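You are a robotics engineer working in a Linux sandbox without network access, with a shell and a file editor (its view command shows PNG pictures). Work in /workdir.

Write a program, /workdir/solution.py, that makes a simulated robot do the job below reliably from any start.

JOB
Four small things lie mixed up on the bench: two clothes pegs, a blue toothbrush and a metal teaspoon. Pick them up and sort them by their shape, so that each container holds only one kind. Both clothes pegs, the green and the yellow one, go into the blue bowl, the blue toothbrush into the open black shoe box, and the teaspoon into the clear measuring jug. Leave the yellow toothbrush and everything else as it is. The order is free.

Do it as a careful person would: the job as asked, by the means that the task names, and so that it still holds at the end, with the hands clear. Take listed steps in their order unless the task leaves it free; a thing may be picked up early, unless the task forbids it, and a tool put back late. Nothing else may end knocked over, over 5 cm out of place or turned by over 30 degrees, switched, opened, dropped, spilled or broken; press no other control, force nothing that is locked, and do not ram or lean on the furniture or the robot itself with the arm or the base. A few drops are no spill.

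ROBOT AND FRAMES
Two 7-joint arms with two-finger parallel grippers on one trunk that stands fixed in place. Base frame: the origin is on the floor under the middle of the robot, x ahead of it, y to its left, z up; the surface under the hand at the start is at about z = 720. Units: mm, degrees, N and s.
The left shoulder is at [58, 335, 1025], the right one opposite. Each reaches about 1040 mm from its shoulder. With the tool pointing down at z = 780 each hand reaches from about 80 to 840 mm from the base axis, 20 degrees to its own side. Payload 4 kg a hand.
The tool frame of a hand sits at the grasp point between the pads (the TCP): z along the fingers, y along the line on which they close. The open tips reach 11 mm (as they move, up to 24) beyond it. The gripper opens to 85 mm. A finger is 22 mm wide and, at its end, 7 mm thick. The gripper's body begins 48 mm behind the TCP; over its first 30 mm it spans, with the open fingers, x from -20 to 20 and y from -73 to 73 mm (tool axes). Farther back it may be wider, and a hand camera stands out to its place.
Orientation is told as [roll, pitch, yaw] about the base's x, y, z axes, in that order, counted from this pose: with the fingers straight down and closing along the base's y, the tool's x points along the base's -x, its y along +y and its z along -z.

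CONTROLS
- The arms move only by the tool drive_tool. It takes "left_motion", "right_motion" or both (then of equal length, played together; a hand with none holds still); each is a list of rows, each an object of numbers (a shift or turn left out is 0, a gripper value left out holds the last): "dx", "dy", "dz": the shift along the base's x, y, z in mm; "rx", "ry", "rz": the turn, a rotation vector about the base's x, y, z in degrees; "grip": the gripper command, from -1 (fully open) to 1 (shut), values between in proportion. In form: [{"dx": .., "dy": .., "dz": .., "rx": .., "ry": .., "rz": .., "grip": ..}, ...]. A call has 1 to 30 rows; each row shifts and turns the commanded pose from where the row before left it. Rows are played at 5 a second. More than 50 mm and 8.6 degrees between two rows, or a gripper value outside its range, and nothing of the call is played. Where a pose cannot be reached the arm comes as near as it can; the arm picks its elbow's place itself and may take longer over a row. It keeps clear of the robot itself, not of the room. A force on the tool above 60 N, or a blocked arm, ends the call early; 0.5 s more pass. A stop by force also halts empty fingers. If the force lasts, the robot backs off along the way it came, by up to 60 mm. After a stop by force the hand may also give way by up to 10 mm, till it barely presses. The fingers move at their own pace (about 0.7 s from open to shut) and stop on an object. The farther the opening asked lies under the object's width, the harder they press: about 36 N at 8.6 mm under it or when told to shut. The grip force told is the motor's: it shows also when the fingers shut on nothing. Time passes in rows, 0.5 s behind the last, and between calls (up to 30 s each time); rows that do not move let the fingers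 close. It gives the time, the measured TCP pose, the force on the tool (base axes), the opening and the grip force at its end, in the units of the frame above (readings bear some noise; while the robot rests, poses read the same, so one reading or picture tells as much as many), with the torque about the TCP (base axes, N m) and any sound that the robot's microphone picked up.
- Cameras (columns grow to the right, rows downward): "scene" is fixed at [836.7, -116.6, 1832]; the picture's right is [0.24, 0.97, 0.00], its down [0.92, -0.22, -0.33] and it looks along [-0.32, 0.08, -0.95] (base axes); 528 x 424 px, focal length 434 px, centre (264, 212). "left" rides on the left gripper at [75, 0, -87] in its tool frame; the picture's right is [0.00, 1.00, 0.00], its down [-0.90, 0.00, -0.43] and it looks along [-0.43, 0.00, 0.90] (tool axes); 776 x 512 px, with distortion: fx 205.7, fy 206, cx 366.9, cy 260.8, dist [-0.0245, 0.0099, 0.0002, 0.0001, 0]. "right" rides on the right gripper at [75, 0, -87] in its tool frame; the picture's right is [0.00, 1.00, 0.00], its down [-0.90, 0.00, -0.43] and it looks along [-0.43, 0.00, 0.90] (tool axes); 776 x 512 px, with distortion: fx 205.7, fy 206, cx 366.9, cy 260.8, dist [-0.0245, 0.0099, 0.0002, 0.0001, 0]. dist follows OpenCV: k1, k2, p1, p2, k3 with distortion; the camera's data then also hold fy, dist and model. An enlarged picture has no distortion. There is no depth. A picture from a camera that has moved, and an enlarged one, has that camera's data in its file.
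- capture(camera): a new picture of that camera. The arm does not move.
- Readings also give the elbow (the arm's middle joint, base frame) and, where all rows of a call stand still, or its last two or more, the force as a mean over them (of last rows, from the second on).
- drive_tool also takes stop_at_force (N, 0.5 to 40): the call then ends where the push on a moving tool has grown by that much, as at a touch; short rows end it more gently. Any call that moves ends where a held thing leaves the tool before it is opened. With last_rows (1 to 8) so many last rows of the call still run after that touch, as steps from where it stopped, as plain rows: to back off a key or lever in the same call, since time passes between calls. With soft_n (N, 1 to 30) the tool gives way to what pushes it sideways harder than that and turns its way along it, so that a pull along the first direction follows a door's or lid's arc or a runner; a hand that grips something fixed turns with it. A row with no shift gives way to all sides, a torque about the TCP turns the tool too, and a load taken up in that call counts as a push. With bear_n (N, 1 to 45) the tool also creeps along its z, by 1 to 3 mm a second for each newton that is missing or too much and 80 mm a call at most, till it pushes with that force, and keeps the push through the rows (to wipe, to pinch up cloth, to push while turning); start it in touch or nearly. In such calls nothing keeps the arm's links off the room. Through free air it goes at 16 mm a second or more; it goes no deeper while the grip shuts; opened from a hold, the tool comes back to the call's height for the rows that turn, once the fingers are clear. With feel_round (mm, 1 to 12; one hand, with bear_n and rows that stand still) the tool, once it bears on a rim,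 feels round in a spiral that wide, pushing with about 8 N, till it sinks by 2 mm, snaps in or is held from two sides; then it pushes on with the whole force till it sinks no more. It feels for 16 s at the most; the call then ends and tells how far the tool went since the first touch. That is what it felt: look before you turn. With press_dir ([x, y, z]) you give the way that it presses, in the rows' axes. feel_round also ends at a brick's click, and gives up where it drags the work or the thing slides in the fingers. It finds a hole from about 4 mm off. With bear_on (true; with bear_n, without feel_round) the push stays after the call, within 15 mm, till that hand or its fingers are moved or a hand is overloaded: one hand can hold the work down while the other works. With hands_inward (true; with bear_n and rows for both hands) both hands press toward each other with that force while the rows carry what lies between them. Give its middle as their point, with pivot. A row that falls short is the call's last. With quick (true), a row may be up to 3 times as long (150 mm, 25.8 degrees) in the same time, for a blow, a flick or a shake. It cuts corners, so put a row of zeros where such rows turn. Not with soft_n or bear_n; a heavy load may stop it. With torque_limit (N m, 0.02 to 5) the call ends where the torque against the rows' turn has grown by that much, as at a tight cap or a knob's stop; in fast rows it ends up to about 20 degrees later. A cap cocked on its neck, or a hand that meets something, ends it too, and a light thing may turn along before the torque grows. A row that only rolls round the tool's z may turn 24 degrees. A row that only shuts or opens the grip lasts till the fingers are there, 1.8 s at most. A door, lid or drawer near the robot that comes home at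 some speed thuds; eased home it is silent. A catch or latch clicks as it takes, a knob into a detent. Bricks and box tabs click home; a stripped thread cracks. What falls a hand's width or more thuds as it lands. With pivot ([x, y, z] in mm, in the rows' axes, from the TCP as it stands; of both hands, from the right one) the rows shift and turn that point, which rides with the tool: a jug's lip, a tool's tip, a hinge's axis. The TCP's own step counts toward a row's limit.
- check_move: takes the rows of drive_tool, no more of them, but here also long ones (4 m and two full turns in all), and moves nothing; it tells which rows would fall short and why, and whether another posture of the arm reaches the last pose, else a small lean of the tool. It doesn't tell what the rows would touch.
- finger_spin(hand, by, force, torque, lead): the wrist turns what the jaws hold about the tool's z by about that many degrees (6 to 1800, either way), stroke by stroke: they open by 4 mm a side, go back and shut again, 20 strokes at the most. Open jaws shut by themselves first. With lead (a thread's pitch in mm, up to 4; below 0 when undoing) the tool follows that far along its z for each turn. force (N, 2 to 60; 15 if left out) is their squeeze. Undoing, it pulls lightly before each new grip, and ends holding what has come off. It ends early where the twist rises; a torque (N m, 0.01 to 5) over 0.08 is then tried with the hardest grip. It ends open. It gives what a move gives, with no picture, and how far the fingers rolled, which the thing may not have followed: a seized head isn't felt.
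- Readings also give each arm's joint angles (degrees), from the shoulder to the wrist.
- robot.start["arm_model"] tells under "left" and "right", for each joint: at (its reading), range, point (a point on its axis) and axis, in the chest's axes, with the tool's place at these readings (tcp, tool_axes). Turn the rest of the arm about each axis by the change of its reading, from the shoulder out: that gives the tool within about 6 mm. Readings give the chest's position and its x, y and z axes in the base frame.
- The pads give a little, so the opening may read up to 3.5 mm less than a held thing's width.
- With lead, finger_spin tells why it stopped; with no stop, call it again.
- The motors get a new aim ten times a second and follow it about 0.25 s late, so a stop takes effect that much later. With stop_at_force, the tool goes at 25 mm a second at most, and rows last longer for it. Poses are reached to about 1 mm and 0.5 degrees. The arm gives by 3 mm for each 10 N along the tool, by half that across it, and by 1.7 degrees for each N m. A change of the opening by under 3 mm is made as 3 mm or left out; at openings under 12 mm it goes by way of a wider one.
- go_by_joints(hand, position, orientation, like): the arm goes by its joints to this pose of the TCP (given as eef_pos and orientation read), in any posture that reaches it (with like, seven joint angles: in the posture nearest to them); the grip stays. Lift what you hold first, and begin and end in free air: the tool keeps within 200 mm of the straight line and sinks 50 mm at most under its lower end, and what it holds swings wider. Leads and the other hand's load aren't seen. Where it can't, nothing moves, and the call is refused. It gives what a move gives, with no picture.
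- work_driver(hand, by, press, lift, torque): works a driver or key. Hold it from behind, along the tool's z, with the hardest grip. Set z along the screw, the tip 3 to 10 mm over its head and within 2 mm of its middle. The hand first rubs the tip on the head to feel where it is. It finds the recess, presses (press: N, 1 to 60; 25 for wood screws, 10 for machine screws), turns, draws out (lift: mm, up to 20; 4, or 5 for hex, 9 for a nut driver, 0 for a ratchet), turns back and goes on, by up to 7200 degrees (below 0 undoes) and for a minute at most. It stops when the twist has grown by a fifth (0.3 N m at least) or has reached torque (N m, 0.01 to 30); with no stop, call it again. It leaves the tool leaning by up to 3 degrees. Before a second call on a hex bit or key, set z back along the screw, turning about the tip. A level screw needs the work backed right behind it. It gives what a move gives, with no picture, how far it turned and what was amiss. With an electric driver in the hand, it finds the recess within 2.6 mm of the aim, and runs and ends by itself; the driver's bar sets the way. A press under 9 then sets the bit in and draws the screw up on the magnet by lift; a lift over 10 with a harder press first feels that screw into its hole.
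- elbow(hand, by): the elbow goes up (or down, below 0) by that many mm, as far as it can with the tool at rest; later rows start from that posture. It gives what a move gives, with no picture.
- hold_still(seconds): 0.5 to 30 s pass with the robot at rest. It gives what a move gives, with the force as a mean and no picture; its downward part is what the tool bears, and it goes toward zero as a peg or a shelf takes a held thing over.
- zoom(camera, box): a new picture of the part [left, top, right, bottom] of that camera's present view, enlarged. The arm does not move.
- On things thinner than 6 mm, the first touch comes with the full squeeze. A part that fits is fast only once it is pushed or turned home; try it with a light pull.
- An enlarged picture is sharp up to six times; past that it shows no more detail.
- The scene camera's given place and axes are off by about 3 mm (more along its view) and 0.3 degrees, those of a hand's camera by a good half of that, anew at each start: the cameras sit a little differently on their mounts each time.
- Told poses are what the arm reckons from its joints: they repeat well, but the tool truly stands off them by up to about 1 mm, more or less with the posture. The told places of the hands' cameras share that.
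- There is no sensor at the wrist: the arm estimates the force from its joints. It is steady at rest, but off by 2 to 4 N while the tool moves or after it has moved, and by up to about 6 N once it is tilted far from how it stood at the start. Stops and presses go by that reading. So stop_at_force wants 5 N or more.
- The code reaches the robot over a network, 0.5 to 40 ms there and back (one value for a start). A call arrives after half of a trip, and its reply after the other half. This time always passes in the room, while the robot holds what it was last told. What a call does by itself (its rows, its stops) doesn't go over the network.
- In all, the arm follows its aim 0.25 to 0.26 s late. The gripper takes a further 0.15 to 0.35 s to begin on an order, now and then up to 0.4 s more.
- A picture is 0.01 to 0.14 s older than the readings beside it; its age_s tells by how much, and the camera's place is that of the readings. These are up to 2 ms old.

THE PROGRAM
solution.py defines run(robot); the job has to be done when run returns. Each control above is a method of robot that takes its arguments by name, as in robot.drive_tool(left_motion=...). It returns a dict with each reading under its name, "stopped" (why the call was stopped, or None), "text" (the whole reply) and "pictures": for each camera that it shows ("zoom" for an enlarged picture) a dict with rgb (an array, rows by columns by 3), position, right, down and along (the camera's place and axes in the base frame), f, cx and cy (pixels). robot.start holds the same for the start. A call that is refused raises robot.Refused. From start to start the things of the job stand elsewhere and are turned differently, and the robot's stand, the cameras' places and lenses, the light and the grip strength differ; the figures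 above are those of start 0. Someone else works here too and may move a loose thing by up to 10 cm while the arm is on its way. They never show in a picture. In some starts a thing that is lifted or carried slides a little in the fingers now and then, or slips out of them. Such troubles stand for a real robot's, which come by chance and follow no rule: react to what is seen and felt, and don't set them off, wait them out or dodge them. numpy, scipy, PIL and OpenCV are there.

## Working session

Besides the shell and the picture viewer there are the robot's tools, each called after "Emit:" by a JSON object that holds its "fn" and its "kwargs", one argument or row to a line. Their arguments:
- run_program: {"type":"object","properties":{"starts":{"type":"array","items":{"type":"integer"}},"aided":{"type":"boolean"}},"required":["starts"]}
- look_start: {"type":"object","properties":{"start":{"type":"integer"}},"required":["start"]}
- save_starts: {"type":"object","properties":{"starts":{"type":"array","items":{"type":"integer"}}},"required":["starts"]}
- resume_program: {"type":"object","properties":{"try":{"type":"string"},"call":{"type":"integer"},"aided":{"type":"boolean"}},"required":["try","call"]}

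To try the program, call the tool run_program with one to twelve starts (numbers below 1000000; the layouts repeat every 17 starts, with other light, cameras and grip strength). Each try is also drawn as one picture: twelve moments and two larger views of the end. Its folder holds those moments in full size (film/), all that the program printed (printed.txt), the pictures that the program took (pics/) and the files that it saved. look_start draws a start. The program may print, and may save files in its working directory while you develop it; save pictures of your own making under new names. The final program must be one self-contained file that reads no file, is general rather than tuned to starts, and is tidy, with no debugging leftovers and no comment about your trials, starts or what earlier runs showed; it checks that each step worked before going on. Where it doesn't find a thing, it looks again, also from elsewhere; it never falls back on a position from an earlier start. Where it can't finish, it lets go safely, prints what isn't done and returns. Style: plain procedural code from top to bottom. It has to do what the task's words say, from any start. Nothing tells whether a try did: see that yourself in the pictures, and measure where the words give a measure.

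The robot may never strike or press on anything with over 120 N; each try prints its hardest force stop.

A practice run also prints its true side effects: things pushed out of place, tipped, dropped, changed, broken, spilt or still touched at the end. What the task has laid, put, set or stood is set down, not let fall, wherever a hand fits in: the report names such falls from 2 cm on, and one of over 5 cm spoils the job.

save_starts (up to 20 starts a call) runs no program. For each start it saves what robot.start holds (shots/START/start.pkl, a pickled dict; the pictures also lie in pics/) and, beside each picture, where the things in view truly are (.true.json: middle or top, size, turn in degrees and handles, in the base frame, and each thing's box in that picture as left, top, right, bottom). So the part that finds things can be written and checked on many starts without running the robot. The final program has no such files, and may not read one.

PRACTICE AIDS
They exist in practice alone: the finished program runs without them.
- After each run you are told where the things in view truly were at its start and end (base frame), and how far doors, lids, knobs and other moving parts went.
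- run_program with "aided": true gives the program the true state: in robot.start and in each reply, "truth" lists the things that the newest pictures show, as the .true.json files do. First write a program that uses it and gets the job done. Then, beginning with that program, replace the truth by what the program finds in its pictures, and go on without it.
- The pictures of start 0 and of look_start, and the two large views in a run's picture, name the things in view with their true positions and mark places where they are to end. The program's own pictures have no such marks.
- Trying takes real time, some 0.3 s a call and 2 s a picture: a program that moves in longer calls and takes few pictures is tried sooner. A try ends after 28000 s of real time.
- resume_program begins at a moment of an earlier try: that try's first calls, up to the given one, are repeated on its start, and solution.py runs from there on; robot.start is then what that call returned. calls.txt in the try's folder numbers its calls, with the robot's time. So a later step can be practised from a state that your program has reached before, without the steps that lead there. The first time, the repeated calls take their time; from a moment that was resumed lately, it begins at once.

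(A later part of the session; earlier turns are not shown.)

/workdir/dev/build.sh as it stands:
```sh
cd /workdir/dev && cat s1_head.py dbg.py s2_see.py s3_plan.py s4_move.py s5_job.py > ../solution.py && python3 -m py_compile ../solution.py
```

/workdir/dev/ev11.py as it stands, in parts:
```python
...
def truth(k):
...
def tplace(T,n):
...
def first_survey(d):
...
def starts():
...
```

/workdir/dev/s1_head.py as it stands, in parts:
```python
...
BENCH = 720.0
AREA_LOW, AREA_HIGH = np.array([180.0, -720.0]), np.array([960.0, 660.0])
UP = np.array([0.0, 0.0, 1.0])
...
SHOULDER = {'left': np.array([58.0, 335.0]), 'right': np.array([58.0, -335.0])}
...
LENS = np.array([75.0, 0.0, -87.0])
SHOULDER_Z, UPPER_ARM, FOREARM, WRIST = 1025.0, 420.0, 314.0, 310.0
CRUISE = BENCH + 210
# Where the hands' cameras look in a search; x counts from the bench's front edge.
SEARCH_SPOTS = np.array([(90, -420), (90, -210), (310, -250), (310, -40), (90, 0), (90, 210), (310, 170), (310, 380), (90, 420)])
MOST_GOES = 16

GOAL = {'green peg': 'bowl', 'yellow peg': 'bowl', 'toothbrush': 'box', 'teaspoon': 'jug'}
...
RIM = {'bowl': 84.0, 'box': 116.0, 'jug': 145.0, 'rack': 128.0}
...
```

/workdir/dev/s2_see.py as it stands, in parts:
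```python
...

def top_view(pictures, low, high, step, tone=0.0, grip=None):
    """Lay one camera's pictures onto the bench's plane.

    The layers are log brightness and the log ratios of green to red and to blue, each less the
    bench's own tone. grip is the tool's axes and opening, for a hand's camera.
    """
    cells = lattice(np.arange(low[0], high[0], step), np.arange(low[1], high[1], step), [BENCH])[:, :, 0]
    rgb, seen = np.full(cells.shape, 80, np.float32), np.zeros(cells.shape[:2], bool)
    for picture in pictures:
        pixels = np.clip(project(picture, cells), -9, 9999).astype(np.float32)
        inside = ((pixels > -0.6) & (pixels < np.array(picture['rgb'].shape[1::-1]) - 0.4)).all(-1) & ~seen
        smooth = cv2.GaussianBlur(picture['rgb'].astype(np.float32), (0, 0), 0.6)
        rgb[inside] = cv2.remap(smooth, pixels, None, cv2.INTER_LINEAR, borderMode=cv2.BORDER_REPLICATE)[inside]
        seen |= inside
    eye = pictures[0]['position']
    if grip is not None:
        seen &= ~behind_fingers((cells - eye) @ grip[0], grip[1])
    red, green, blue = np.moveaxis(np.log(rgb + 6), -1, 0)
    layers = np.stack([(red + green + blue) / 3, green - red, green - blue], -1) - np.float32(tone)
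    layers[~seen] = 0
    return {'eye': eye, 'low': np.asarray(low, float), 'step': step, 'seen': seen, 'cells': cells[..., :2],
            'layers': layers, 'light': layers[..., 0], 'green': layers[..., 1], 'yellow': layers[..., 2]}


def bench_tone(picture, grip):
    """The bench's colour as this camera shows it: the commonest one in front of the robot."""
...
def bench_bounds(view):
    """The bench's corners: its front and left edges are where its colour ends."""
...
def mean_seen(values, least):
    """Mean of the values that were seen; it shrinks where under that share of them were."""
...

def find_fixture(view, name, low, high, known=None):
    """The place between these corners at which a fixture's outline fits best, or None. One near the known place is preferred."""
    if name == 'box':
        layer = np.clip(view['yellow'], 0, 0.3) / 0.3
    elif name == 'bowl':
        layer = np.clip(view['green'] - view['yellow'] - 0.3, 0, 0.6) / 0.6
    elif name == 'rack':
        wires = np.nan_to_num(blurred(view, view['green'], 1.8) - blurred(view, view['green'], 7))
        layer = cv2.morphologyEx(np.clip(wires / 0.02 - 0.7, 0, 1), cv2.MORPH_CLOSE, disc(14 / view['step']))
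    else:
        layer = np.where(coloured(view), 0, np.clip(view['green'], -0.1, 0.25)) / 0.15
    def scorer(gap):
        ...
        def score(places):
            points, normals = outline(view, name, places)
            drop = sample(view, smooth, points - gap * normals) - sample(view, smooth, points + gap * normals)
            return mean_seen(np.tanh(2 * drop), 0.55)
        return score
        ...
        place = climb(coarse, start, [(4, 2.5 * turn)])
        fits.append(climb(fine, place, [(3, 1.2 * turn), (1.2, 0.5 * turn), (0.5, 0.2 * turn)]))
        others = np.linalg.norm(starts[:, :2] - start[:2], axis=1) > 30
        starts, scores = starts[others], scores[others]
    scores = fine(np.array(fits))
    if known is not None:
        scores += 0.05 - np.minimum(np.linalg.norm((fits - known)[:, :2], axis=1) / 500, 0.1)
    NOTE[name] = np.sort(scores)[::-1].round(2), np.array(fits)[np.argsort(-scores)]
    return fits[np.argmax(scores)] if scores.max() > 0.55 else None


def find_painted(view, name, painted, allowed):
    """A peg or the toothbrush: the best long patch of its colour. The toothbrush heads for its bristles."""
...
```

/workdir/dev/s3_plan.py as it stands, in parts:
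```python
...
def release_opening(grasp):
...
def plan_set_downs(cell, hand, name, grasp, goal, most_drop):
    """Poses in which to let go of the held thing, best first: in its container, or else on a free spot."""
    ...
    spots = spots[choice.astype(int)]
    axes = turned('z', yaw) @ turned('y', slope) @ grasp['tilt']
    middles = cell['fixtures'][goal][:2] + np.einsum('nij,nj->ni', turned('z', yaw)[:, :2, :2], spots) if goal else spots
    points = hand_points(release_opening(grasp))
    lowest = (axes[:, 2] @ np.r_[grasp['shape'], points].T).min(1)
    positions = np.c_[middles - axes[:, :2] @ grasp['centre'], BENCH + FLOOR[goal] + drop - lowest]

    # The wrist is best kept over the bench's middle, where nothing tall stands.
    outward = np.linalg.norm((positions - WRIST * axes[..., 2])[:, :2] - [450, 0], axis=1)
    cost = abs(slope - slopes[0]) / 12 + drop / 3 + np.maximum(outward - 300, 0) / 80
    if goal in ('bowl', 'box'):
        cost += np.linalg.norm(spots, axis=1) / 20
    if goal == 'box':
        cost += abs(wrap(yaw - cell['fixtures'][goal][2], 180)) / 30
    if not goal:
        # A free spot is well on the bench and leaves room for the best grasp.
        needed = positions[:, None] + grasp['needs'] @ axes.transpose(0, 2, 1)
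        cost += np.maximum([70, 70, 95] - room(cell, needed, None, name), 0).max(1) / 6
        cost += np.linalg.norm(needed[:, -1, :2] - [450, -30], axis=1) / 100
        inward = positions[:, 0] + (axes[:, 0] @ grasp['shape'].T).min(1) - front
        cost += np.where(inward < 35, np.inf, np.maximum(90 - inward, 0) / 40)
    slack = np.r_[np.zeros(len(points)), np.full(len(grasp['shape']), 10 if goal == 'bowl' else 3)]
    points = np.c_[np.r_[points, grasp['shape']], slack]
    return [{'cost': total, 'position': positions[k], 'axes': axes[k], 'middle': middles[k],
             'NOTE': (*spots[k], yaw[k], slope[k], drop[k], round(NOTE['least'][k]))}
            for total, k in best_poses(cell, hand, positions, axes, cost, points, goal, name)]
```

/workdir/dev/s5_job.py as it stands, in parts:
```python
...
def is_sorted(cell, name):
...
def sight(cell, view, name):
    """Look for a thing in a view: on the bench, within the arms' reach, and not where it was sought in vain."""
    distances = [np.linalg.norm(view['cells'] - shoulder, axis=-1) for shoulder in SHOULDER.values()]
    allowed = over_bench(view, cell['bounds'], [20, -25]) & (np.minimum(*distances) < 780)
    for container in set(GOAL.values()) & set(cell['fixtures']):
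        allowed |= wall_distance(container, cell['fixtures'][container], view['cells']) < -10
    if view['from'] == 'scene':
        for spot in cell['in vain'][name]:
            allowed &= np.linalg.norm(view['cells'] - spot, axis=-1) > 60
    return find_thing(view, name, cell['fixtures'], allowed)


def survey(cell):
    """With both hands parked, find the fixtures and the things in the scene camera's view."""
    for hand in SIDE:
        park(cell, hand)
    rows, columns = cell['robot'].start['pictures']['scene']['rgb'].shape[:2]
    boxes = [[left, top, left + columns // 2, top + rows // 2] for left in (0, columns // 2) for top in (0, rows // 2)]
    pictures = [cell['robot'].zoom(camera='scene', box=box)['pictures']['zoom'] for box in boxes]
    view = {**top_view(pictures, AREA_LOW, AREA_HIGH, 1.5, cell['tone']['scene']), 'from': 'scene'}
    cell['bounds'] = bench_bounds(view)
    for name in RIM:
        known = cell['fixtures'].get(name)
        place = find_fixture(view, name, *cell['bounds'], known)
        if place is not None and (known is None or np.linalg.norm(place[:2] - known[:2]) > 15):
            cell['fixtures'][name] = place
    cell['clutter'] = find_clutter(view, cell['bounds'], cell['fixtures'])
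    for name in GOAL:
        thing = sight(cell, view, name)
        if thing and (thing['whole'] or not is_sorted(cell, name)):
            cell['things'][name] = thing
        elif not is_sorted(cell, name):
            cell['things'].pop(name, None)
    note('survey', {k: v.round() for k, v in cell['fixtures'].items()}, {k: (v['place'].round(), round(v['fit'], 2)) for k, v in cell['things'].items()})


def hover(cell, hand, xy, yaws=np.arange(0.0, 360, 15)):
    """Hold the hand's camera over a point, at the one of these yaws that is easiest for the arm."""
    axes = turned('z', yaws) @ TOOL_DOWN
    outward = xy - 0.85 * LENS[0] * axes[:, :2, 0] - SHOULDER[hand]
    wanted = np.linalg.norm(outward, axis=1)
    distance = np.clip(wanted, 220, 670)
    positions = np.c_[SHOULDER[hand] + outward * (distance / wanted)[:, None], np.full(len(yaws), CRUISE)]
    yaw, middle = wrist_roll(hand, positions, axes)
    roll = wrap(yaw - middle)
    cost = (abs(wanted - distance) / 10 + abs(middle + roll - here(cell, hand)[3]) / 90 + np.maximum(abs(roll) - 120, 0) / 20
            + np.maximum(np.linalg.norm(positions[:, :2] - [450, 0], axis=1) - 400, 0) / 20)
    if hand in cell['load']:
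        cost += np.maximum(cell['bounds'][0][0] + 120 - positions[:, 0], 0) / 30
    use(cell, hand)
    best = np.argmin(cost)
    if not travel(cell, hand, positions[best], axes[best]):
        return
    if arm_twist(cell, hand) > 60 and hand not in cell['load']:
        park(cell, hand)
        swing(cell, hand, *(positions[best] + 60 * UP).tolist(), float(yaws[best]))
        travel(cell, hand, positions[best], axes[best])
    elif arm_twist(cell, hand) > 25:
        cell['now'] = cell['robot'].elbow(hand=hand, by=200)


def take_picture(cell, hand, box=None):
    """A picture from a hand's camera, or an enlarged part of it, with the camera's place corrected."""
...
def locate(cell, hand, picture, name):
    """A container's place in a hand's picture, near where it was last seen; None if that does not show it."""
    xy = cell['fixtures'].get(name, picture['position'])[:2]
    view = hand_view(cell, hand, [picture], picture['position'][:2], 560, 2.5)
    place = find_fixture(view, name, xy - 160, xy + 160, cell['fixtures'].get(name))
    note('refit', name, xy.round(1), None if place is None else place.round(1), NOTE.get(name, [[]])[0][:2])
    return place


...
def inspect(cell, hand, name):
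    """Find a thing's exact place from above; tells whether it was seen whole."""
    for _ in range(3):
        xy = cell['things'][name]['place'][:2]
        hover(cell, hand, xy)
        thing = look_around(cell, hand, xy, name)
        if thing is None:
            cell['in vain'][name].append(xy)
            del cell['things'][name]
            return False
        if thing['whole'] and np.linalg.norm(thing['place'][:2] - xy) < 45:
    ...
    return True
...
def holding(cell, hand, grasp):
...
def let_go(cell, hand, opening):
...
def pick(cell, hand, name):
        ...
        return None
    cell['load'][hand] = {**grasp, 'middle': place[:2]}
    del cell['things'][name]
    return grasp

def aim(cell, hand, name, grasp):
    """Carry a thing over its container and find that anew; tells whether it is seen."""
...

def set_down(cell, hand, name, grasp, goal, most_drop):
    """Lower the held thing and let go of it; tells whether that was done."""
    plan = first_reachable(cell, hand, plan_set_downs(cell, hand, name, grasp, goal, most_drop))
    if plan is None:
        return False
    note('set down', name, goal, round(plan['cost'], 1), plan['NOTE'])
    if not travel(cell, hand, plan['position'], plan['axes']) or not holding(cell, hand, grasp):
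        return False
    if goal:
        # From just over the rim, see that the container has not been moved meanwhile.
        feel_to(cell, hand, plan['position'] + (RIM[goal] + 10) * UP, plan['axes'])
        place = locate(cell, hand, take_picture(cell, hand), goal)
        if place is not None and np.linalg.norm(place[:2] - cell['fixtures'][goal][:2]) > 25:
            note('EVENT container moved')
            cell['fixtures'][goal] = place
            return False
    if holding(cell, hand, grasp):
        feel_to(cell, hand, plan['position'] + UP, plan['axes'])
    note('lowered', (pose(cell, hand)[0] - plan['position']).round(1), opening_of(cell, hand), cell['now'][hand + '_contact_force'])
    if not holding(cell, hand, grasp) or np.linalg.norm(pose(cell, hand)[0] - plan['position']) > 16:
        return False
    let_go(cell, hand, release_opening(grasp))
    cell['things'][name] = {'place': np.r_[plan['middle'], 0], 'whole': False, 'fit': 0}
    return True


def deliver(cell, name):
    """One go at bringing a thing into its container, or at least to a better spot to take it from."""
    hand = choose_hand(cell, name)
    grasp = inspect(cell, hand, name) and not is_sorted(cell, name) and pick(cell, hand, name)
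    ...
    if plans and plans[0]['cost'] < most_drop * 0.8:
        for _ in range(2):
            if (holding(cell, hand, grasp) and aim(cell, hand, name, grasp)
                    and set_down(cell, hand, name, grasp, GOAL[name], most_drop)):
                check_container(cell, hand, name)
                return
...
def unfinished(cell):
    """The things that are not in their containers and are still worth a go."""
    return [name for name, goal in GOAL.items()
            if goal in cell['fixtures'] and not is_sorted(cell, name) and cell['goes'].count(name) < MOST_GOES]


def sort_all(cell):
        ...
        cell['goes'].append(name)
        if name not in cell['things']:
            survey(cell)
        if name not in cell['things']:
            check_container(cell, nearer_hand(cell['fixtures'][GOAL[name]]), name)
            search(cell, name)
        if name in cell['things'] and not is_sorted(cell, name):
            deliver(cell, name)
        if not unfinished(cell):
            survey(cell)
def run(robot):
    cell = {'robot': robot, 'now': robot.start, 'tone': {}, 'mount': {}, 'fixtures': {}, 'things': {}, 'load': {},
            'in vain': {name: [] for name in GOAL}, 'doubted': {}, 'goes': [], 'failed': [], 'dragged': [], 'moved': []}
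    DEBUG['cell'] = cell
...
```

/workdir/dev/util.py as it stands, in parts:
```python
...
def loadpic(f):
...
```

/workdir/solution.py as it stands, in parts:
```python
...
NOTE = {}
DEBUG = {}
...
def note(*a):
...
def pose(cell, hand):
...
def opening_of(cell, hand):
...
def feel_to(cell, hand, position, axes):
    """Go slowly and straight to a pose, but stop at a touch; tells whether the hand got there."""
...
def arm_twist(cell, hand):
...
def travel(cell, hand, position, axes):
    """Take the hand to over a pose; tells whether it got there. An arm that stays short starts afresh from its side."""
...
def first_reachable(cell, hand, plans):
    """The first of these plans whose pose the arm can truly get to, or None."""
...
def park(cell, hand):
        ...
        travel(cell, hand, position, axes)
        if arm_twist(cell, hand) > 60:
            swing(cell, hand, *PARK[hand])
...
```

```bash
cd /workdir/dev; cp -r ../dev /tmp/dev_before_019 2>/dev/null; python3 - <<'E'
def sub(f,old,new):
    s=open(f).read(); assert s.count(old)==1,(f,old,s.count(old)); open(f,'w').write(s.replace(old,new))
sub('s1_head.py',"CRUISE = BENCH + 210\n","CRUISE = BENCH + 210\n# The hands stay around this point, as tall things may stand farther out.\nMIDDLE = np.array([450.0, 0.0])\n")
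sub('s1_head.py',"MOST_GOES = 16\n","MOST_GOES, MOST_SEARCHES = 16, 2\n")
# arms in the scene view
sub('s2_see.py',"def top_view(pictures, low, high, step, tone=0.0, grip=None):","def top_view(pictures, low, high, step, tone=0.0, grip=None, arms=()):")
sub('s2_see.py',"    bench's own tone. grip is the tool's axes and opening, for a hand's camera.\n","    bench's own tone. grip is the tool's axes and opening, for a hand's camera; arms are points\n    along the arms, for the scene camera. What they hide counts as not seen.\n")
sub('s2_see.py',"    red, green, blue = np.moveaxis","""    for point in arms:
        scale = (eye[2] - BENCH) / (eye[2] - point[2])
        offset = cells[..., :2] - eye[:2] - scale * (point[:2] - eye[:2])
        seen &= offset[..., 0] ** 2 + offset[..., 1] ** 2 > (68 * scale) ** 2
    red, green, blue = np.moveaxis""")
sub('s2_see.py','''def find_fixture(view, name, low, high, known=None):
    """The place between these corners at which a fixture's outline fits best, or None. One near the known place is preferred."""
''','''def find_fixture(view, name, low, high, known, least):
    """The place between these corners at which a fixture's outline fits best, or None.

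    One near the known place is preferred. An outline of which under the least share is seen counts for less.
    """
''')
sub('s2_see.py',"return mean_seen(np.tanh(2 * drop), 0.55)","return mean_seen(np.tanh(2 * drop), least)")
sub('s3_plan.py',"[:, :2] - [450, 0], axis=1)","[:, :2] - MIDDLE, axis=1)")
sub('s3_plan.py',"needed[:, -1, :2] - [450, -30], axis=1)","needed[:, -1, :2] - MIDDLE + [0, 30], axis=1)")
J='s5_job.py'
sub(J,"(np.minimum(*distances) < 780)\n","(np.minimum(*distances) < 780)\n    allowed &= np.linalg.norm(view['cells'] - MIDDLE, axis=-1) < 560\n")
sub(J,"    view = {**top_view(pictures, AREA_LOW, AREA_HIGH, 1.5, cell['tone']['scene']), 'from': 'scene'}\n",
"    arms = np.r_[along_arm(cell, 'left'), along_arm(cell, 'right')]\n    view = {**top_view(pictures, AREA_LOW, AREA_HIGH, 1.5, cell['tone']['scene'], arms=arms), 'from': 'scene'}\n    DEBUG['view'] = view\n")
sub(J,"find_fixture(view, name, *cell['bounds'], known)\n","find_fixture(view, name, *cell['bounds'], known, 0.85)\n        note('fixture', name, NOTE.pop(name, [[]])[0][:3])\n")
sub(J,"def survey(cell):",'''def along_arm(cell, hand):
    """Points from the shoulder over the elbow and the wrist to the TCP."""
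    position, axes = pose(cell, hand)
    joints = np.array([np.r_[SHOULDER[hand], SHOULDER_Z], cell['now'][hand + '_elbow'], position - WRIST * axes[:, 2], position])
    return np.linspace(joints[:-1], joints[1:], 7).reshape(-1, 3)


def survey(cell):''')
sub(J,"    outward = xy - 0.85 * LENS[0] * axes[:, :2, 0] - SHOULDER[hand]\n","""    outward = xy - 0.85 * LENS[0] * axes[:, :2, 0] - MIDDLE
    outward = MIDDLE + outward * 500 / np.maximum(np.linalg.norm(outward, axis=1, keepdims=True), 500) - SHOULDER[hand]
""")
sub(J,"positions[:, :2] - [450, 0], axis=1)","positions[:, :2] - MIDDLE, axis=1)")
sub(J,"""    if hand in cell['load']:
        cost += np.maximum(cell['bounds'][0][0] + 120 - positions[:, 0], 0) / 30
""","")
sub(J,"if arm_twist(cell, hand) > 60 and hand not in cell['load']:","if arm_twist(cell, hand) > 60:")
sub(J,"""    xy = cell['fixtures'].get(name, picture['position'])[:2]
""","""    known = cell['fixtures'].get(name)
    xy = picture['position'][:2] if known is None else known[:2]
""")
sub(J,"find_fixture(view, name, xy - 160, xy + 160, cell['fixtures'].get(name))","find_fixture(view, name, xy - 160, xy + 160, known, 0.85 if known is None else 0.55)")
s=open(J).read()
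a,b=s.index("def aim("),s.index("def deliver(")
s=s[:a]+'''def set_down(cell, hand, name, grasp, goal, most_drop):
    """Lower the held thing and let go of it; tells whether that was done."""
    plan = first_reachable(cell, hand, plan_set_downs(cell, hand, name, grasp, goal, most_drop))
    if plan is None or not travel(cell, hand, plan['position'], plan['axes']):
        return False
    note('set down', name, goal, round(plan['cost'], 1), plan['NOTE'])

    # A container may have been moved: it is found anew from above, and again from just over its rim.
    position = plan['position']
    for height in [pose(cell, hand)[0][2] - position[2], RIM[goal] + 10] if goal else []:
        feel_to(cell, hand, position + height * UP, plan['axes'])
        place = locate(cell, hand, take_picture(cell, hand), goal)
        if place is not None:
            position = position + np.r_[place[:2] - cell['fixtures'][goal][:2], 0]
            cell['fixtures'][goal] = place
        if not holding(cell, hand, grasp) or np.linalg.norm(position - plan['position']) > 12:
            note('EVENT container moved or thing lost', (position - plan['position']).round(), opening_of(cell, hand))
            return False
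    if holding(cell, hand, grasp):
        feel_to(cell, hand, position + UP, plan['axes'])
    note('lowered', (pose(cell, hand)[0] - position).round(1), opening_of(cell, hand), cell['now'][hand + '_contact_force'])
    if not holding(cell, hand, grasp) or np.linalg.norm(pose(cell, hand)[0] - position) > 16:
        return False
    let_go(cell, hand, release_opening(grasp))
    cell['things'][name] = {'place': np.r_[plan['middle'], 0], 'whole': False, 'fit': 0}
    return True


'''+s[b:]
open(J,'w').write(s)
sub(J,"""        for _ in range(2):
            if (holding(cell, hand, grasp) and aim(cell, hand, name, grasp)
                    and set_down(cell, hand, name, grasp, GOAL[name], most_drop)):
""","""        for _ in range(3):
            if holding(cell, hand, grasp) and set_down(cell, hand, name, grasp, GOAL[name], most_drop):
""")
sub(J,"""    return [name for name, goal in GOAL.items()
            if goal in cell['fixtures'] and not is_sorted(cell, name) and cell['goes'].count(name) < MOST_GOES]
""","""    return [name for name, goal in GOAL.items() if goal in cell['fixtures'] and not is_sorted(cell, name)
            and cell['goes'].count(name) < MOST_GOES and cell['missed'].count(name) < MOST_SEARCHES]
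""")
sub(J,"""        if name in cell['things'] and not is_sorted(cell, name):
            deliver(cell, name)
""","""        if name not in cell['things']:
            cell['missed'].append(name)
        elif not is_sorted(cell, name):
            deliver(cell, name)
""")
sub(J,"'goes': [], 'failed': [],","'goes': [], 'missed': [], 'failed': [],")
sub(J,"    cell['load'][hand] = {**grasp, 'middle': place[:2]}\n","    cell['load'][hand] = grasp\n")
E
grep -n "'middle'" s*.py; grep -n "hover(" s5_job.py; sh build.sh; python3 -m pyflakes ../solution.py 2>&1 | head
```

```text
s3_plan.py:245:    return [{'cost': total, 'position': positions[k], 'axes': axes[k], 'middle': middles[k],
s5_job.py:310:    cell['things'][name] = {'place': np.r_[plan['middle'], 0], 'whole': False, 'fit': 0}
56:def hover(cell, hand, xy, yaws=np.arange(0.0, 360, 15)):
136:        hover(cell, hand, xy)
152:    hover(cell, hand, first[:2], here(cell, hand)[3:4] + 180)
168:    hover(cell, hand, xy)
179:        hover(cell, nearer_hand(xy), xy)
python3.13: No module named pyflakes
```

```bash
cd /workdir/dev; cat > ev13.py <<'E'
from ev11 import *
from multiprocessing import Pool
A=np.concatenate([np.linspace(j[:-1],j[1:],7).reshape(-1,3) for j in (np.array([[58,335*s,1025],[0,320*s,1440],[300,430*s,1440],[300,430*s,1130.]]) for s in (1,-1))])
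def one(kd):
    k,d=kd; P=first_survey(d)
    tone=bench_tone(loadpic(d+'pics/000_scene.png'),None); T=truth(k); t0=time.time()
    v=top_view(P,AREA_LOW,AREA_HIGH,1.5,tone,arms=A); t1=time.time()-t0; b=bench_bounds(v); r=[k,t1]
    for n in RIM:
        NOTE.pop(n,None); find_fixture(v,n,*b,None,0.85); sc,f=NOTE[n]
        q=tplace(T,n) if n!='rack' else np.r_[tplace(T,'box')[:2]+[15,-345],0]
        ok=np.linalg.norm(f[:,:2]-q[:2],axis=1)<30
        r+=[sc[ok].max() if ok.any() else 0, sc[~ok].max() if (~ok).any() else 0]
    if k==116: cv2.imwrite('a.png',np.clip(np.where(v['seen'],v['light']*100+128,0),0,255)[::-1,::-1].astype(np.uint8))
    return r
with Pool(2) as p: R=np.array(p.map(one,starts()))
print(np.percentile(R[:,1:],[0,3,50,97,100],axis=0).round(2)); print(R[(R[:,2::2].min(1)<0.7)|(R[:,3::2].max(1)>0.52)].round(2))
E
python3 ev13.py
```

```text
[[1.4  0.8  0.   0.77 0.   0.   0.24 0.48 0.37]
 [1.44 0.84 0.   0.78 0.05 0.72 0.27 0.51 0.38]
 [1.6  0.88 0.   0.84 0.4  0.85 0.34 0.66 0.5 ]
 [2.66 0.91 0.14 0.91 0.44 0.93 0.46 0.8  0.63]
 [2.73 0.91 0.15 0.91 0.46 0.95 0.48 0.81 0.67]]
[[ 51.     2.52   0.86   0.     0.86   0.44   0.8    0.35   0.66   0.45]
 [102.     2.65   0.87   0.     0.85   0.42   0.91   0.34   0.48   0.37]
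 [ 35.     2.49   0.88   0.     0.9    0.     0.83   0.29   0.69   0.58]
 [ 36.     1.66   0.88   0.15   0.91   0.44   0.85   0.27   0.75   0.63]
 [ 53.     2.51   0.84   0.     0.88   0.43   0.85   0.35   0.64   0.67]
 [ 70.     2.66   0.89   0.     0.83   0.38   0.88   0.4    0.78   0.53]
 [ 37.     2.11   0.9    0.     0.85   0.43   0.89   0.35   0.7    0.59]
 [ 54.     2.64   0.89   0.     0.87   0.41   0.89   0.39   0.61   0.45]
 [ 38.     1.54   0.85   0.     0.89   0.4    0.73   0.32   0.66   0.44]
 [ 55.     1.83   0.87   0.     0.91   0.42   0.71   0.35   0.6    0.42]
 [ 72.     1.61   0.89   0.     0.83   0.28   0.79   0.43   0.63   0.47]
 [ 89.     1.92   0.91   0.12   0.83   0.35   0.87   0.27   0.65   0.58]
 [106.     1.67   0.88   0.     0.86   0.44   0.76   0.41   0.68   0.59]
 [ 56.     1.48   0.87   0.     0.78   0.36   0.9    0.31   0.66   0.47]
 [ 40.     1.54   0.91   0.     0.82   0.35   0.88   0.3    0.52   0.54]
 [ 57.     1.53   0.89   0.     0.79   0.31   0.87   0.34   0.65   0.62]
 [ 41.     1.69   0.91   0.     0.84   0.43   0.89   0.33   0.76   0.61]
 [ 58.     1.65   0.8    0.     0.81   0.35   0.79   0.36   0.65   0.5 ]
 [109.     1.46   0.87   0.     0.8    0.35   0.84   0.37   0.63   0.5 ]
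 [ 59.     1.46   0.89   0.     0.82   0.33   0.92   0.33   0.68   0.47]
 [110.     1.52   0.9    0.14   0.81   0.37   0.84   0.44   0.58   0.48]
 [ 44.     1.55   0.87   0.     0.89   0.43   0.83   0.34   0.66   0.6 ]
 [ 78.     1.44   0.88   0.     0.87   0.42   0.86   0.34   0.6    0.4 ]
 [ 95.     1.46   0.88   0.     0.86   0.41   0.88   0.27   0.71   0.59]
 [112.     1.52   0.9    0.     0.86   0.18   0.91   0.31   0.64   0.5 ]
 [129.     1.69   0.87   0.     0.84   0.     0.91   0.3    0.73   0.54]
 [146.     1.55   0.89   0.     0.84   0.42   0.91   0.3    0.62   0.46]
 [ 62.     1.53   0.89   0.     0.91   0.46   0.85   0.33   0.65   0.42]
 [ 64.     1.6    0.89   0.     0.84   0.2    0.88   0.27   0.61   0.48]
 [115.     1.45   0.86   0.     0.9    0.43   0.78   0.36   0.51   0.37]
 [116.     1.59   0.88   0.     0.83   0.29   0.     0.44   0.59   0.46]
 [ 66.     1.44   0.91   0.     0.85   0.38   0.94   0.35   0.65   0.59]]
```

View /workdir/dev/a.png

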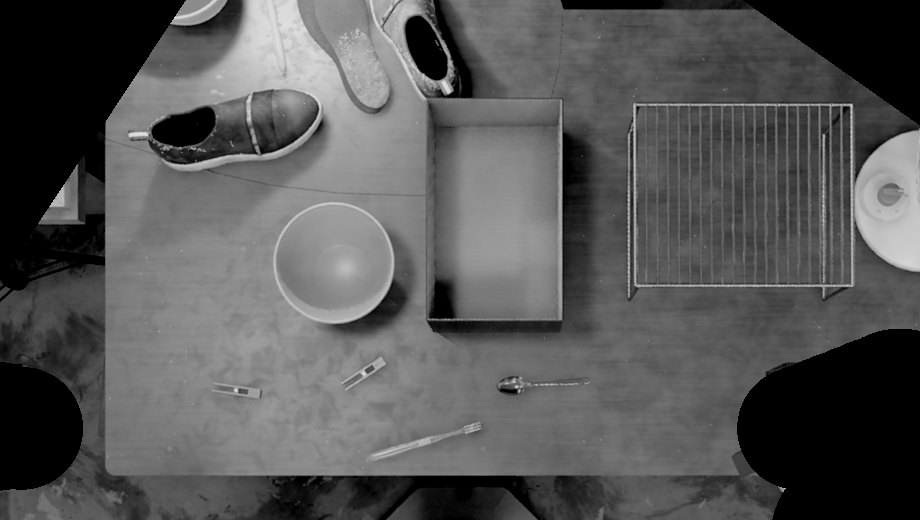

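```bash
cd /workdir/dev; cat > ev15.py <<'E'
from ev11 import *
from multiprocessing import Pool
A=np.concatenate([np.linspace(j[:-1],j[1:],7).reshape(-1,3) for j in (np.array([[58,335*s,1025],[0,320*s,1440],[300,430*s,1440],[300,430*s,1130.]]) for s in (1,-1))])
def one(kd):
    k,d=kd; P=first_survey(d)
    tone=bench_tone(loadpic(d+'pics/000_scene.png'),None); T=truth(k)
    v=top_view(P,AREA_LOW,AREA_HIGH,1.5,tone); b=bench_bounds(v)
    p=find_fixture(v,'rack',*b,None,0.55); sc,f=NOTE['rack']; t=T.get('wire drying stand')
    q=tplace(T,'box')[:2]+[15,-340]
    return '%d:%.2f(%d,%d,%d)'%(k,sc[0],*(f[0,:2]-q),f[0,2]-90)
with Pool(2) as p: print(' '.join(p.map(one,starts())))
print([ (k,truth(k).get('wire drying stand')) for k in range(17) if 'wire drying stand' in truth(k)])
E
python3 ev15.py
```

```text
51:0.66(-14,-16,0) 68:0.85(-3,-16,0) 102:0.60(-17,-1,0) 35:0.69(0,-11,0) 52:0.70(-1,0,0) 36:0.75(11,-5,0) 53:0.67(2,29,0) 70:0.78(2,-1,0) 104:0.72(4,-4,0) 37:0.70(0,-7,0) 54:0.61(-2,6,0) 38:0.66(-2,17,0) 55:0.60(0,17,0) 72:0.63(-4,1,0) 89:0.65(7,-4,0) 106:0.68(0,-1,0) 39:0.71(1,-8,0) 56:0.66(3,-2,0) 73:0.74(3,-9,0) 40:0.79(3,-4,0) 57:0.65(-2,-5,0) 41:0.76(2,4,0) 58:0.65(0,8,0) 109:0.63(0,17,0) 59:0.68(-7,-12,0) 110:0.58(6,9,0) 60:0.74(-1,-11,0) 44:0.66(0,21,0) 61:0.81(2,6,0) 78:0.60(0,3,0) 95:0.71(0,0,0) 112:0.64(2,11,0) 129:0.73(2,-11,0) 146:0.62(1,2,0) 62:0.65(3,24,0) 63:0.73(1,1,0) 64:0.61(5,24,0) 115:0.51(-4,10,0) 65:0.76(1,-7,0) 82:0.79(9,-15,0) 116:0.59(-2,8,0) 66:0.65(0,-6,0) 67:0.81(3,-5,0)
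[(4, {'name': 'wire drying stand', 'centre': [688.0, -385.0, 784.0], 'size': [306.0, 256.0, 128.0], 'yaw': -90.0, 'tilt': 0, 'foot_top_z': [720.0, 848.0], 'box': [2, 210, 168, 354]}), (8, {'name': 'wire drying stand', 'centre': [688.0, -435.0, 784.0], 'size': [306.0, 256.0, 128.0], 'yaw': -90.0, 'tilt': 0, 'foot_top_z': [720.0, 848.0], 'box': [316, 0, 469, 137]}), (10, {'name': 'wire drying stand', 'centre': [638.0, -385.0, 784.0], 'size': [306.0, 256.0, 128.0], 'yaw': -90.0, 'tilt': 0, 'foot_top_z': [720.0, 848.0], 'box': [28, 221, 193, 358]}), (13, {'name': 'wire drying stand', 'centre': [688.0, -385.0, 784.0], 'size': [306.0, 256.0, 128.0], 'yaw': -90.0, 'tilt': 0, 'foot_top_z': [720.0, 848.0], 'box': [172, 296, 308, 424]})]
```

```bash
cd /workdir/dev; cat > sub.py <<'E'
def sub(f,old,new):
    s=open(f).read(); assert s.count(old)==1,(f,old,s.count(old)); open(f,'w').write(s.replace(old,new))
E
python3 - <<'E'
from sub import sub
sub('s2_see.py',"""        offset = cells[..., :2] - eye[:2] - scale * (point[:2] - eye[:2])
        seen &= offset[..., 0] ** 2 + offset[..., 1] ** 2 > (68 * scale) ** 2
""","""        row, column = (eye[:2] + scale * (point[:2] - eye[:2]) - low) / step
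        seen = cv2.circle(seen.astype(np.uint8), (int(column), int(row)), int(68 * scale / step), 0, -1) > 0
""")
sub('s2_see.py',"if scores.max() > 0.55 else None\n\n\ndef find_painted","if scores.max() > (0.4 if name == 'rack' else 0.55) else None\n\n\ndef find_painted")
sub('s5_job.py',"*cell['bounds'], known, 0.85)","*cell['bounds'], known, 0.55 if name == 'rack' else 0.85)")
sub('s5_job.py',"    DEBUG['view'] = view\n","")
E
sh build.sh; cat brief.py
```

```text
import sys,glob,re
for d in sorted(glob.glob('/workdir/runs/%s_*/'%sys.argv[1]),key=lambda d:int(re.findall(r'start(\d+)',d)[0])):
    out=[]
    for l in open(d+'log.txt').readlines()+open(d+'printed.txt').readlines():
        l=l.strip(); t=l.split(' ')[0]
        if ' grasp ' in l: m=re.search(r'grasp (\w+).* (left|right) ([\d.]+)',l); out.append('%s:%s%s(%s)'%(t,m[1][:3],m[2][0].upper(),m[3]))
        elif ' shut ' in l: out.append('w'+l.split('] ')[1].split(' ')[0])
        elif ' set down ' in l: m=re.search(r' (bowl|box|jug|None) ([\d.]+)',l); out.append('>%s(%s)'%(m[1],m[2]))
        elif ' survey ' in l: out.append('S')
        elif 'stopped' in l and 'as was asked' not in l: out.append('[%s %s]'%(t,l.split('stopped:')[1][:70]))
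        elif ' metal ' in l: out.append('m'+l.split()[-1])
        elif 'out of reach' in l: out.append('OOR')
        elif ' EVENT ' in l or not t.isdigit(): out.append('{%s}'%l[:110])
    print(d.split('/')[-2][4:],'L%d'%(int(re.findall(r'start(\d+)',d)[0])%17),' '.join(out))
```

Emit:
{"fn": "run_program", "kwargs": {
  "starts": [116,1009,1024,1056,1000,1037]
}}

```text
start 116: the program ran to its end; ended at 229 s after 128 calls; force stops 0; side effects: none; picture: runs/022_start116/film.png
truly, at the start (base frame, mm): clothes peg middle [379.0, 298.0, 725.0], turned -99.0 degrees; rinsing bowl middle [552.0, 139.0, 762.0], turned -3.0 degrees; clothes peg middle [404.0, 109.0, 725.0], turned -57.0 degrees; spare toothbrush middle [300.0, 17.0, 728.0], turned -74.0 degrees; shoe box middle [620.0, -90.0, 778.0], turned 0.0 degrees; teaspoon middle [387.0, -160.0, 727.0], turned 94.0 degrees; measuring jug middle [333.0, -524.0, 792.0], turned 146.0 degrees; peg arm middle [402.0, 99.0, 725.0], turned to -0.0 degrees (shut 0.0, open 13.0); peg arm middle [372.0, 292.0, 725.0], turned to -0.0 degrees (shut 0.0, open 13.0); wire drying stand middle [638.0, -435.0, 784.0], turned -90.0 degrees
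truly, at the end (base frame, mm): clothes peg middle [554.0, 137.0, 729.0], turned -135.0 degrees; rinsing bowl middle [552.0, 139.0, 762.0], turned -3.0 degrees; clothes peg middle [561.0, 133.0, 738.0], turned -45.0 degrees; spare toothbrush middle [620.0, -92.0, 732.0], turned 180.0 degrees; shoe box middle [620.0, -90.0, 778.0], turned 0.0 degrees; teaspoon middle [387.0, -160.0, 727.0], turned 94.0 degrees; measuring jug middle [333.0, -524.0, 792.0], turned 146.0 degrees
truly, parts that move: peg arm turns from 0 (shut) to 13 (open) degrees: -0 at the start, -0 to -0 on the way, -0 at the end; peg arm turns from 0 (shut) to 13 (open) degrees: -0 at the start, -0 to -0 on the way, -0 at the end; peg arm turns from 0 (shut) to 13 (open) degrees: -0 at the start, -0 to -0 on the way, -0 at the end; peg arm turns from 0 (shut) to 13 (open) degrees: -0 at the start, -0 to -0 on the way, -0 at the end; peg arm turns from 0 (shut) to 13 (open) degrees: -0 at the start, -0 to -0 on the way, -0 at the end; peg arm turns from 0 (shut) to 13 (open) degrees: -0 at the start, -0 to -0 on the way, -0 at the end; peg arm turns from 0 (shut) to 13 (open) degrees: -0 at the start, -0 to -0 on the way, -0 at the end; peg arm turns from 0 (shut) to 13 (open) degrees: -0 at the start, -0 to -0 on the way, -0 at the end
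Not done: the teaspoon is not in the jug.

start 1009: the program ran to its end; ended at 269 s after 142 calls; force stops 0; side effects: none; picture: runs/022_start1009/film.png
truly, at the start (base frame, mm): clothes peg middle [430.0, 225.0, 725.0], turned 2.0 degrees; rinsing bowl middle [545.0, 470.0, 762.0], turned 178.0 degrees; clothes peg middle [655.0, 168.0, 725.0], turned -20.0 degrees; spare toothbrush middle [360.0, 19.0, 728.0], turned 78.0 degrees; shoe box middle [670.0, 10.0, 778.0], turned 0.0 degrees; teaspoon middle [422.0, -5.0, 727.0], turned -85.0 degrees; measuring jug middle [397.0, -186.0, 792.0], turned -4.0 degrees; wire drying stand middle [688.0, -335.0, 784.0], turned -90.0 degrees
truly, at the end (base frame, mm): clothes peg middle [547.0, 469.0, 729.0], turned -105.0 degrees; rinsing bowl middle [545.0, 470.0, 762.0], turned 178.0 degrees; clothes peg middle [540.0, 472.0, 739.0], turned -13.0 degrees; spare toothbrush middle [669.0, 22.0, 731.0], turned -1.0 degrees; shoe box middle [670.0, 10.0, 778.0], turned 0.0 degrees; teaspoon middle [371.0, -183.0, 776.0], turned -3.0 degrees; measuring jug middle [397.0, -186.0, 792.0], turned -4.0 degrees
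truly, parts that move: desk fan vanes turns from 0 (shut) to 180 (open) degrees: 0 at the start, 0 to 0 on the way, 0 at the end; desk fan speed dial turns from 0 (shut) to 120 (open) degrees: 0 at the start, 0 to 0 on the way, 0 at the end; peg arm turns from 0 (shut) to 13 (open) degrees: -0 at the start, -0 to -0 on the way, -0 at the end; peg arm turns from 0 (shut) to 13 (open) degrees: -0 at the start, -0 to -0 on the way, -0 at the end; peg arm turns from 0 (shut) to 13 (open) degrees: -0 at the start, -0 to -0 on the way, -0 at the end; peg arm turns from 0 (shut) to 13 (open) degrees: -0 at the start, -0 to -0 on the way, -0 at the end; peg arm turns from 0 (shut) to 13 (open) degrees: -0 at the start, -0 to -0 on the way, -0 at the end; peg arm turns from 0 (shut) to 13 (open) degrees: -0 at the start, -0 to -0 on the way, -0 at the end

start 1024: the program ran to its end; ended at 284 s after 143 calls; force stops 0; side effects: none; picture: runs/022_start1024/film.png
truly, at the start (base frame, mm): clothes peg middle [383.0, -108.0, 725.0], turned -90.0 degrees; rinsing bowl middle [433.0, 266.0, 762.0], turned 84.0 degrees; clothes peg middle [422.0, -19.0, 725.0], turned 155.0 degrees; spare toothbrush middle [326.0, 69.0, 728.0], turned -89.0 degrees; shoe box middle [670.0, -40.0, 778.0], turned 0.0 degrees; teaspoon middle [608.0, 97.0, 727.0], turned 174.0 degrees; measuring jug middle [419.0, -333.0, 792.0], turned 25.0 degrees; peg arm middle [377.0, -115.0, 725.0], turned to -0.0 degrees (shut 0.0, open 13.0); peg arm middle [418.0, -10.0, 725.0], turned to -0.0 degrees (shut 0.0, open 13.0); wire drying stand middle [688.0, -385.0, 784.0], turned -90.0 degrees
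truly, at the end (base frame, mm): clothes peg middle [432.0, 269.0, 729.0], turned -15.0 degrees; rinsing bowl middle [433.0, 266.0, 762.0], turned 84.0 degrees; clothes peg middle [432.0, 256.0, 738.0], turned -99.0 degrees; spare toothbrush middle [607.0, -41.0, 732.0], turned -180.0 degrees; shoe box middle [670.0, -40.0, 778.0], turned 0.0 degrees; teaspoon middle [388.0, -348.0, 781.0], turned 24.0 degrees; measuring jug middle [419.0, -333.0, 792.0], turned 25.0 degrees; peg arm middle [424.0, 250.0, 736.0], turned to -0.0 degrees (shut 0.0, open 13.0)
truly, parts that move: peg arm turns from 0 (shut) to 13 (open) degrees: -0 at the start, -0 to -0 on the way, -0 at the end; peg arm turns from 0 (shut) to 13 (open) degrees: -0 at the start, -0 to -0 on the way, -0 at the end; peg arm turns from 0 (shut) to 13 (open) degrees: -0 at the start, -0 to -0 on the way, -0 at the end; peg arm turns from 0 (shut) to 13 (open) degrees: -0 at the start, -0 to -0 on the way, -0 at the end; peg arm turns from 0 (shut) to 13 (open) degrees: -0 at the start, -0 to -0 on the way, -0 at the end; peg arm turns from 0 (shut) to 13 (open) degrees: -0 at the start, -0 to -0 on the way, -0 at the end; peg arm turns from 0 (shut) to 13 (open) degrees: -0 at the start, -0 to -0 on the way, -0 at the end; peg arm turns from 0 (shut) to 13 (open) degrees: -0 at the start, -0 to -0 on the way, -0 at the end

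start 1056: the program ran to its end; ended at 239 s after 129 calls; force stops 0; side effects: none; picture: runs/022_start1056/film.png
truly, at the start (base frame, mm): clothes peg middle [474.0, 67.0, 725.0], turned -177.0 degrees; rinsing bowl middle [510.0, 292.0, 762.0], turned 54.0 degrees; clothes peg middle [333.0, 92.0, 725.0], turned -116.0 degrees; spare toothbrush middle [306.0, -123.0, 728.0], turned -118.0 degrees; shoe box middle [620.0, -90.0, 778.0], turned 0.0 degrees; teaspoon middle [391.0, -160.0, 727.0], turned -85.0 degrees; measuring jug middle [335.0, -488.0, 792.0], turned -158.0 degrees; wire drying stand middle [638.0, -435.0, 784.0], turned -90.0 degrees
truly, at the end (base frame, mm): clothes peg middle [514.0, 294.0, 729.0], turned -136.0 degrees; rinsing bowl middle [510.0, 292.0, 762.0], turned 54.0 degrees; clothes peg middle [518.0, 283.0, 742.0], turned -59.0 degrees; spare toothbrush middle [618.0, -90.0, 732.0], turned -179.0 degrees; shoe box middle [620.0, -90.0, 778.0], turned 0.0 degrees; teaspoon middle [391.0, -160.0, 727.0], turned -85.0 degrees; measuring jug middle [335.0, -488.0, 792.0], turned -158.0 degrees
truly, parts that move: peg arm turns from 0 (shut) to 13 (open) degrees: -0 at the start, -0 to -0 on the way, -0 at the end; peg arm turns from 0 (shut) to 13 (open) degrees: -0 at the start, -0 to -0 on the way, -0 at the end; peg arm turns from 0 (shut) to 13 (open) degrees: -0 at the start, -0 to -0 on the way, -0 at the end; peg arm turns from 0 (shut) to 13 (open) degrees: -0 at the start, -0 to -0 on the way, -0 at the end; peg arm turns from 0 (shut) to 13 (open) degrees: -0 at the start, -0 to -0 on the way, -0 at the end; peg arm turns from 0 (shut) to 13 (open) degrees: -0 at the start, -0 to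 -0 on the way, -0 at the end; peg arm turns from 0 (shut) to 13 (open) degrees: -0 at the start, -0 to -0 on the way, -0 at the end; peg arm turns from 0 (shut) to 13 (open) degrees: -0 at the start, -0 to -0 on the way, -0 at the end
Not done: the teaspoon is not in the jug.

start 1000: the program ran to its end; ended at 226 s after 132 calls; force stops 0; side effects: none; picture: runs/022_start1000/film.png
truly, at the start (base frame, mm): clothes peg middle [379.0, 298.0, 725.0], turned -99.0 degrees; rinsing bowl middle [552.0, 139.0, 762.0], turned -3.0 degrees; clothes peg middle [404.0, 109.0, 725.0], turned -57.0 degrees; spare toothbrush middle [300.0, 17.0, 728.0], turned -74.0 degrees; shoe box middle [620.0, -90.0, 778.0], turned 0.0 degrees; teaspoon middle [387.0, -160.0, 727.0], turned 94.0 degrees; measuring jug middle [333.0, -524.0, 792.0], turned 146.0 degrees; peg arm middle [402.0, 99.0, 725.0], turned to -0.0 degrees (shut 0.0, open 13.0); peg arm middle [372.0, 292.0, 725.0], turned to -0.0 degrees (shut 0.0, open 13.0)
truly, at the end (base frame, mm): clothes peg middle [555.0, 136.0, 729.0], turned -136.0 degrees; rinsing bowl middle [552.0, 139.0, 762.0], turned -3.0 degrees; clothes peg middle [560.0, 133.0, 739.0], turned -46.0 degrees; spare toothbrush middle [617.0, -90.0, 732.0], turned -180.0 degrees; shoe box middle [620.0, -90.0, 778.0], turned 0.0 degrees; teaspoon middle [341.0, -549.0, 785.0], turned 75.0 degrees; measuring jug middle [333.0, -524.0, 792.0], turned 146.0 degrees
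truly, parts that move: peg arm turns from 0 (shut) to 13 (open) degrees: -0 at the start, -0 to -0 on the way, -0 at the end; peg arm turns from 0 (shut) to 13 (open) degrees: -0 at the start, -0 to -0 on the way, -0 at the end; peg arm turns from 0 (shut) to 13 (open) degrees: -0 at the start, -0 to -0 on the way, -0 at the end; peg arm turns from 0 (shut) to 13 (open) degrees: -0 at the start, -0 to -0 on the way, -0 at the end; peg arm turns from 0 (shut) to 13 (open) degrees: -0 at the start, -0 to -0 on the way, -0 at the end; peg arm turns from 0 (shut) to 13 (open) degrees: -0 at the start, -0 to -0 on the way, -0 at the end; peg arm turns from 0 (shut) to 13 (open) degrees: -0 at the start, -0 to -0 on the way, -0 at the end; peg arm turns from 0 (shut) to 13 (open) degrees: -0 at the start, -0 to -0 on the way, -0 at the end

start 1037: the program ran to its end; ended at 218 s after 120 calls; force stops 0; side effects: none; picture: runs/022_start1037/film.png
truly, at the start (base frame, mm): clothes peg middle [429.0, 240.0, 725.0], turned 67.0 degrees; rinsing bowl middle [644.0, 263.0, 762.0], turned 7.0 degrees; clothes peg middle [530.0, 142.0, 725.0], turned -169.0 degrees; spare toothbrush middle [438.0, 49.0, 728.0], turned -74.0 degrees; shoe box middle [735.0, -29.0, 778.0], turned 98.0 degrees; teaspoon middle [521.0, 8.0, 727.0], turned 85.0 degrees; measuring jug middle [438.0, -316.0, 792.0], turned -70.0 degrees; peg arm middle [438.0, 244.0, 725.0], turned to -0.0 degrees (shut 0.0, open 13.0); peg arm middle [522.0, 147.0, 725.0], turned to -0.0 degrees (shut 0.0, open 13.0)
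truly, at the end (base frame, mm): clothes peg middle [646.0, 260.0, 729.0], turned -134.0 degrees; rinsing bowl middle [644.0, 263.0, 762.0], turned 7.0 degrees; clothes peg middle [638.0, 265.0, 739.0], turned 164.0 degrees; spare toothbrush middle [735.0, -28.0, 732.0], turned -119.0 degrees; shoe box middle [735.0, -29.0, 778.0], turned 98.0 degrees; teaspoon middle [416.0, -308.0, 785.0], turned 31.0 degrees; measuring jug middle [438.0, -316.0, 792.0], turned -70.0 degrees
truly, parts that move: peg arm turns from 0 (shut) to 13 (open) degrees: -0 at the start, -0 to -0 on the way, -0 at the end; peg arm turns from 0 (shut) to 13 (open) degrees: -0 at the start, -0 to -0 on the way, -0 at the end; peg arm turns from 0 (shut) to 13 (open) degrees: -0 at the start, -0 to -0 on the way, -0 at the end; peg arm turns from 0 (shut) to 13 (open) degrees: -0 at the start, -0 to -0 on the way, -0 at the end; peg arm turns from 0 (shut) to 13 (open) degrees: -0 at the start, -0 to -0 on the way, -0 at the end; peg arm turns from 0 (shut) to 13 (open) degrees: -0 at the start, -0 to -0 on the way, -0 at the end; peg arm turns from 0 (shut) to 13 (open) degrees: -0 at the start, -0 to -0 on the way, -0 at the end; peg arm turns from 0 (shut) to 13 (open) degrees: -0 at the start, -0 to -0 on the way, -0 at the end
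```

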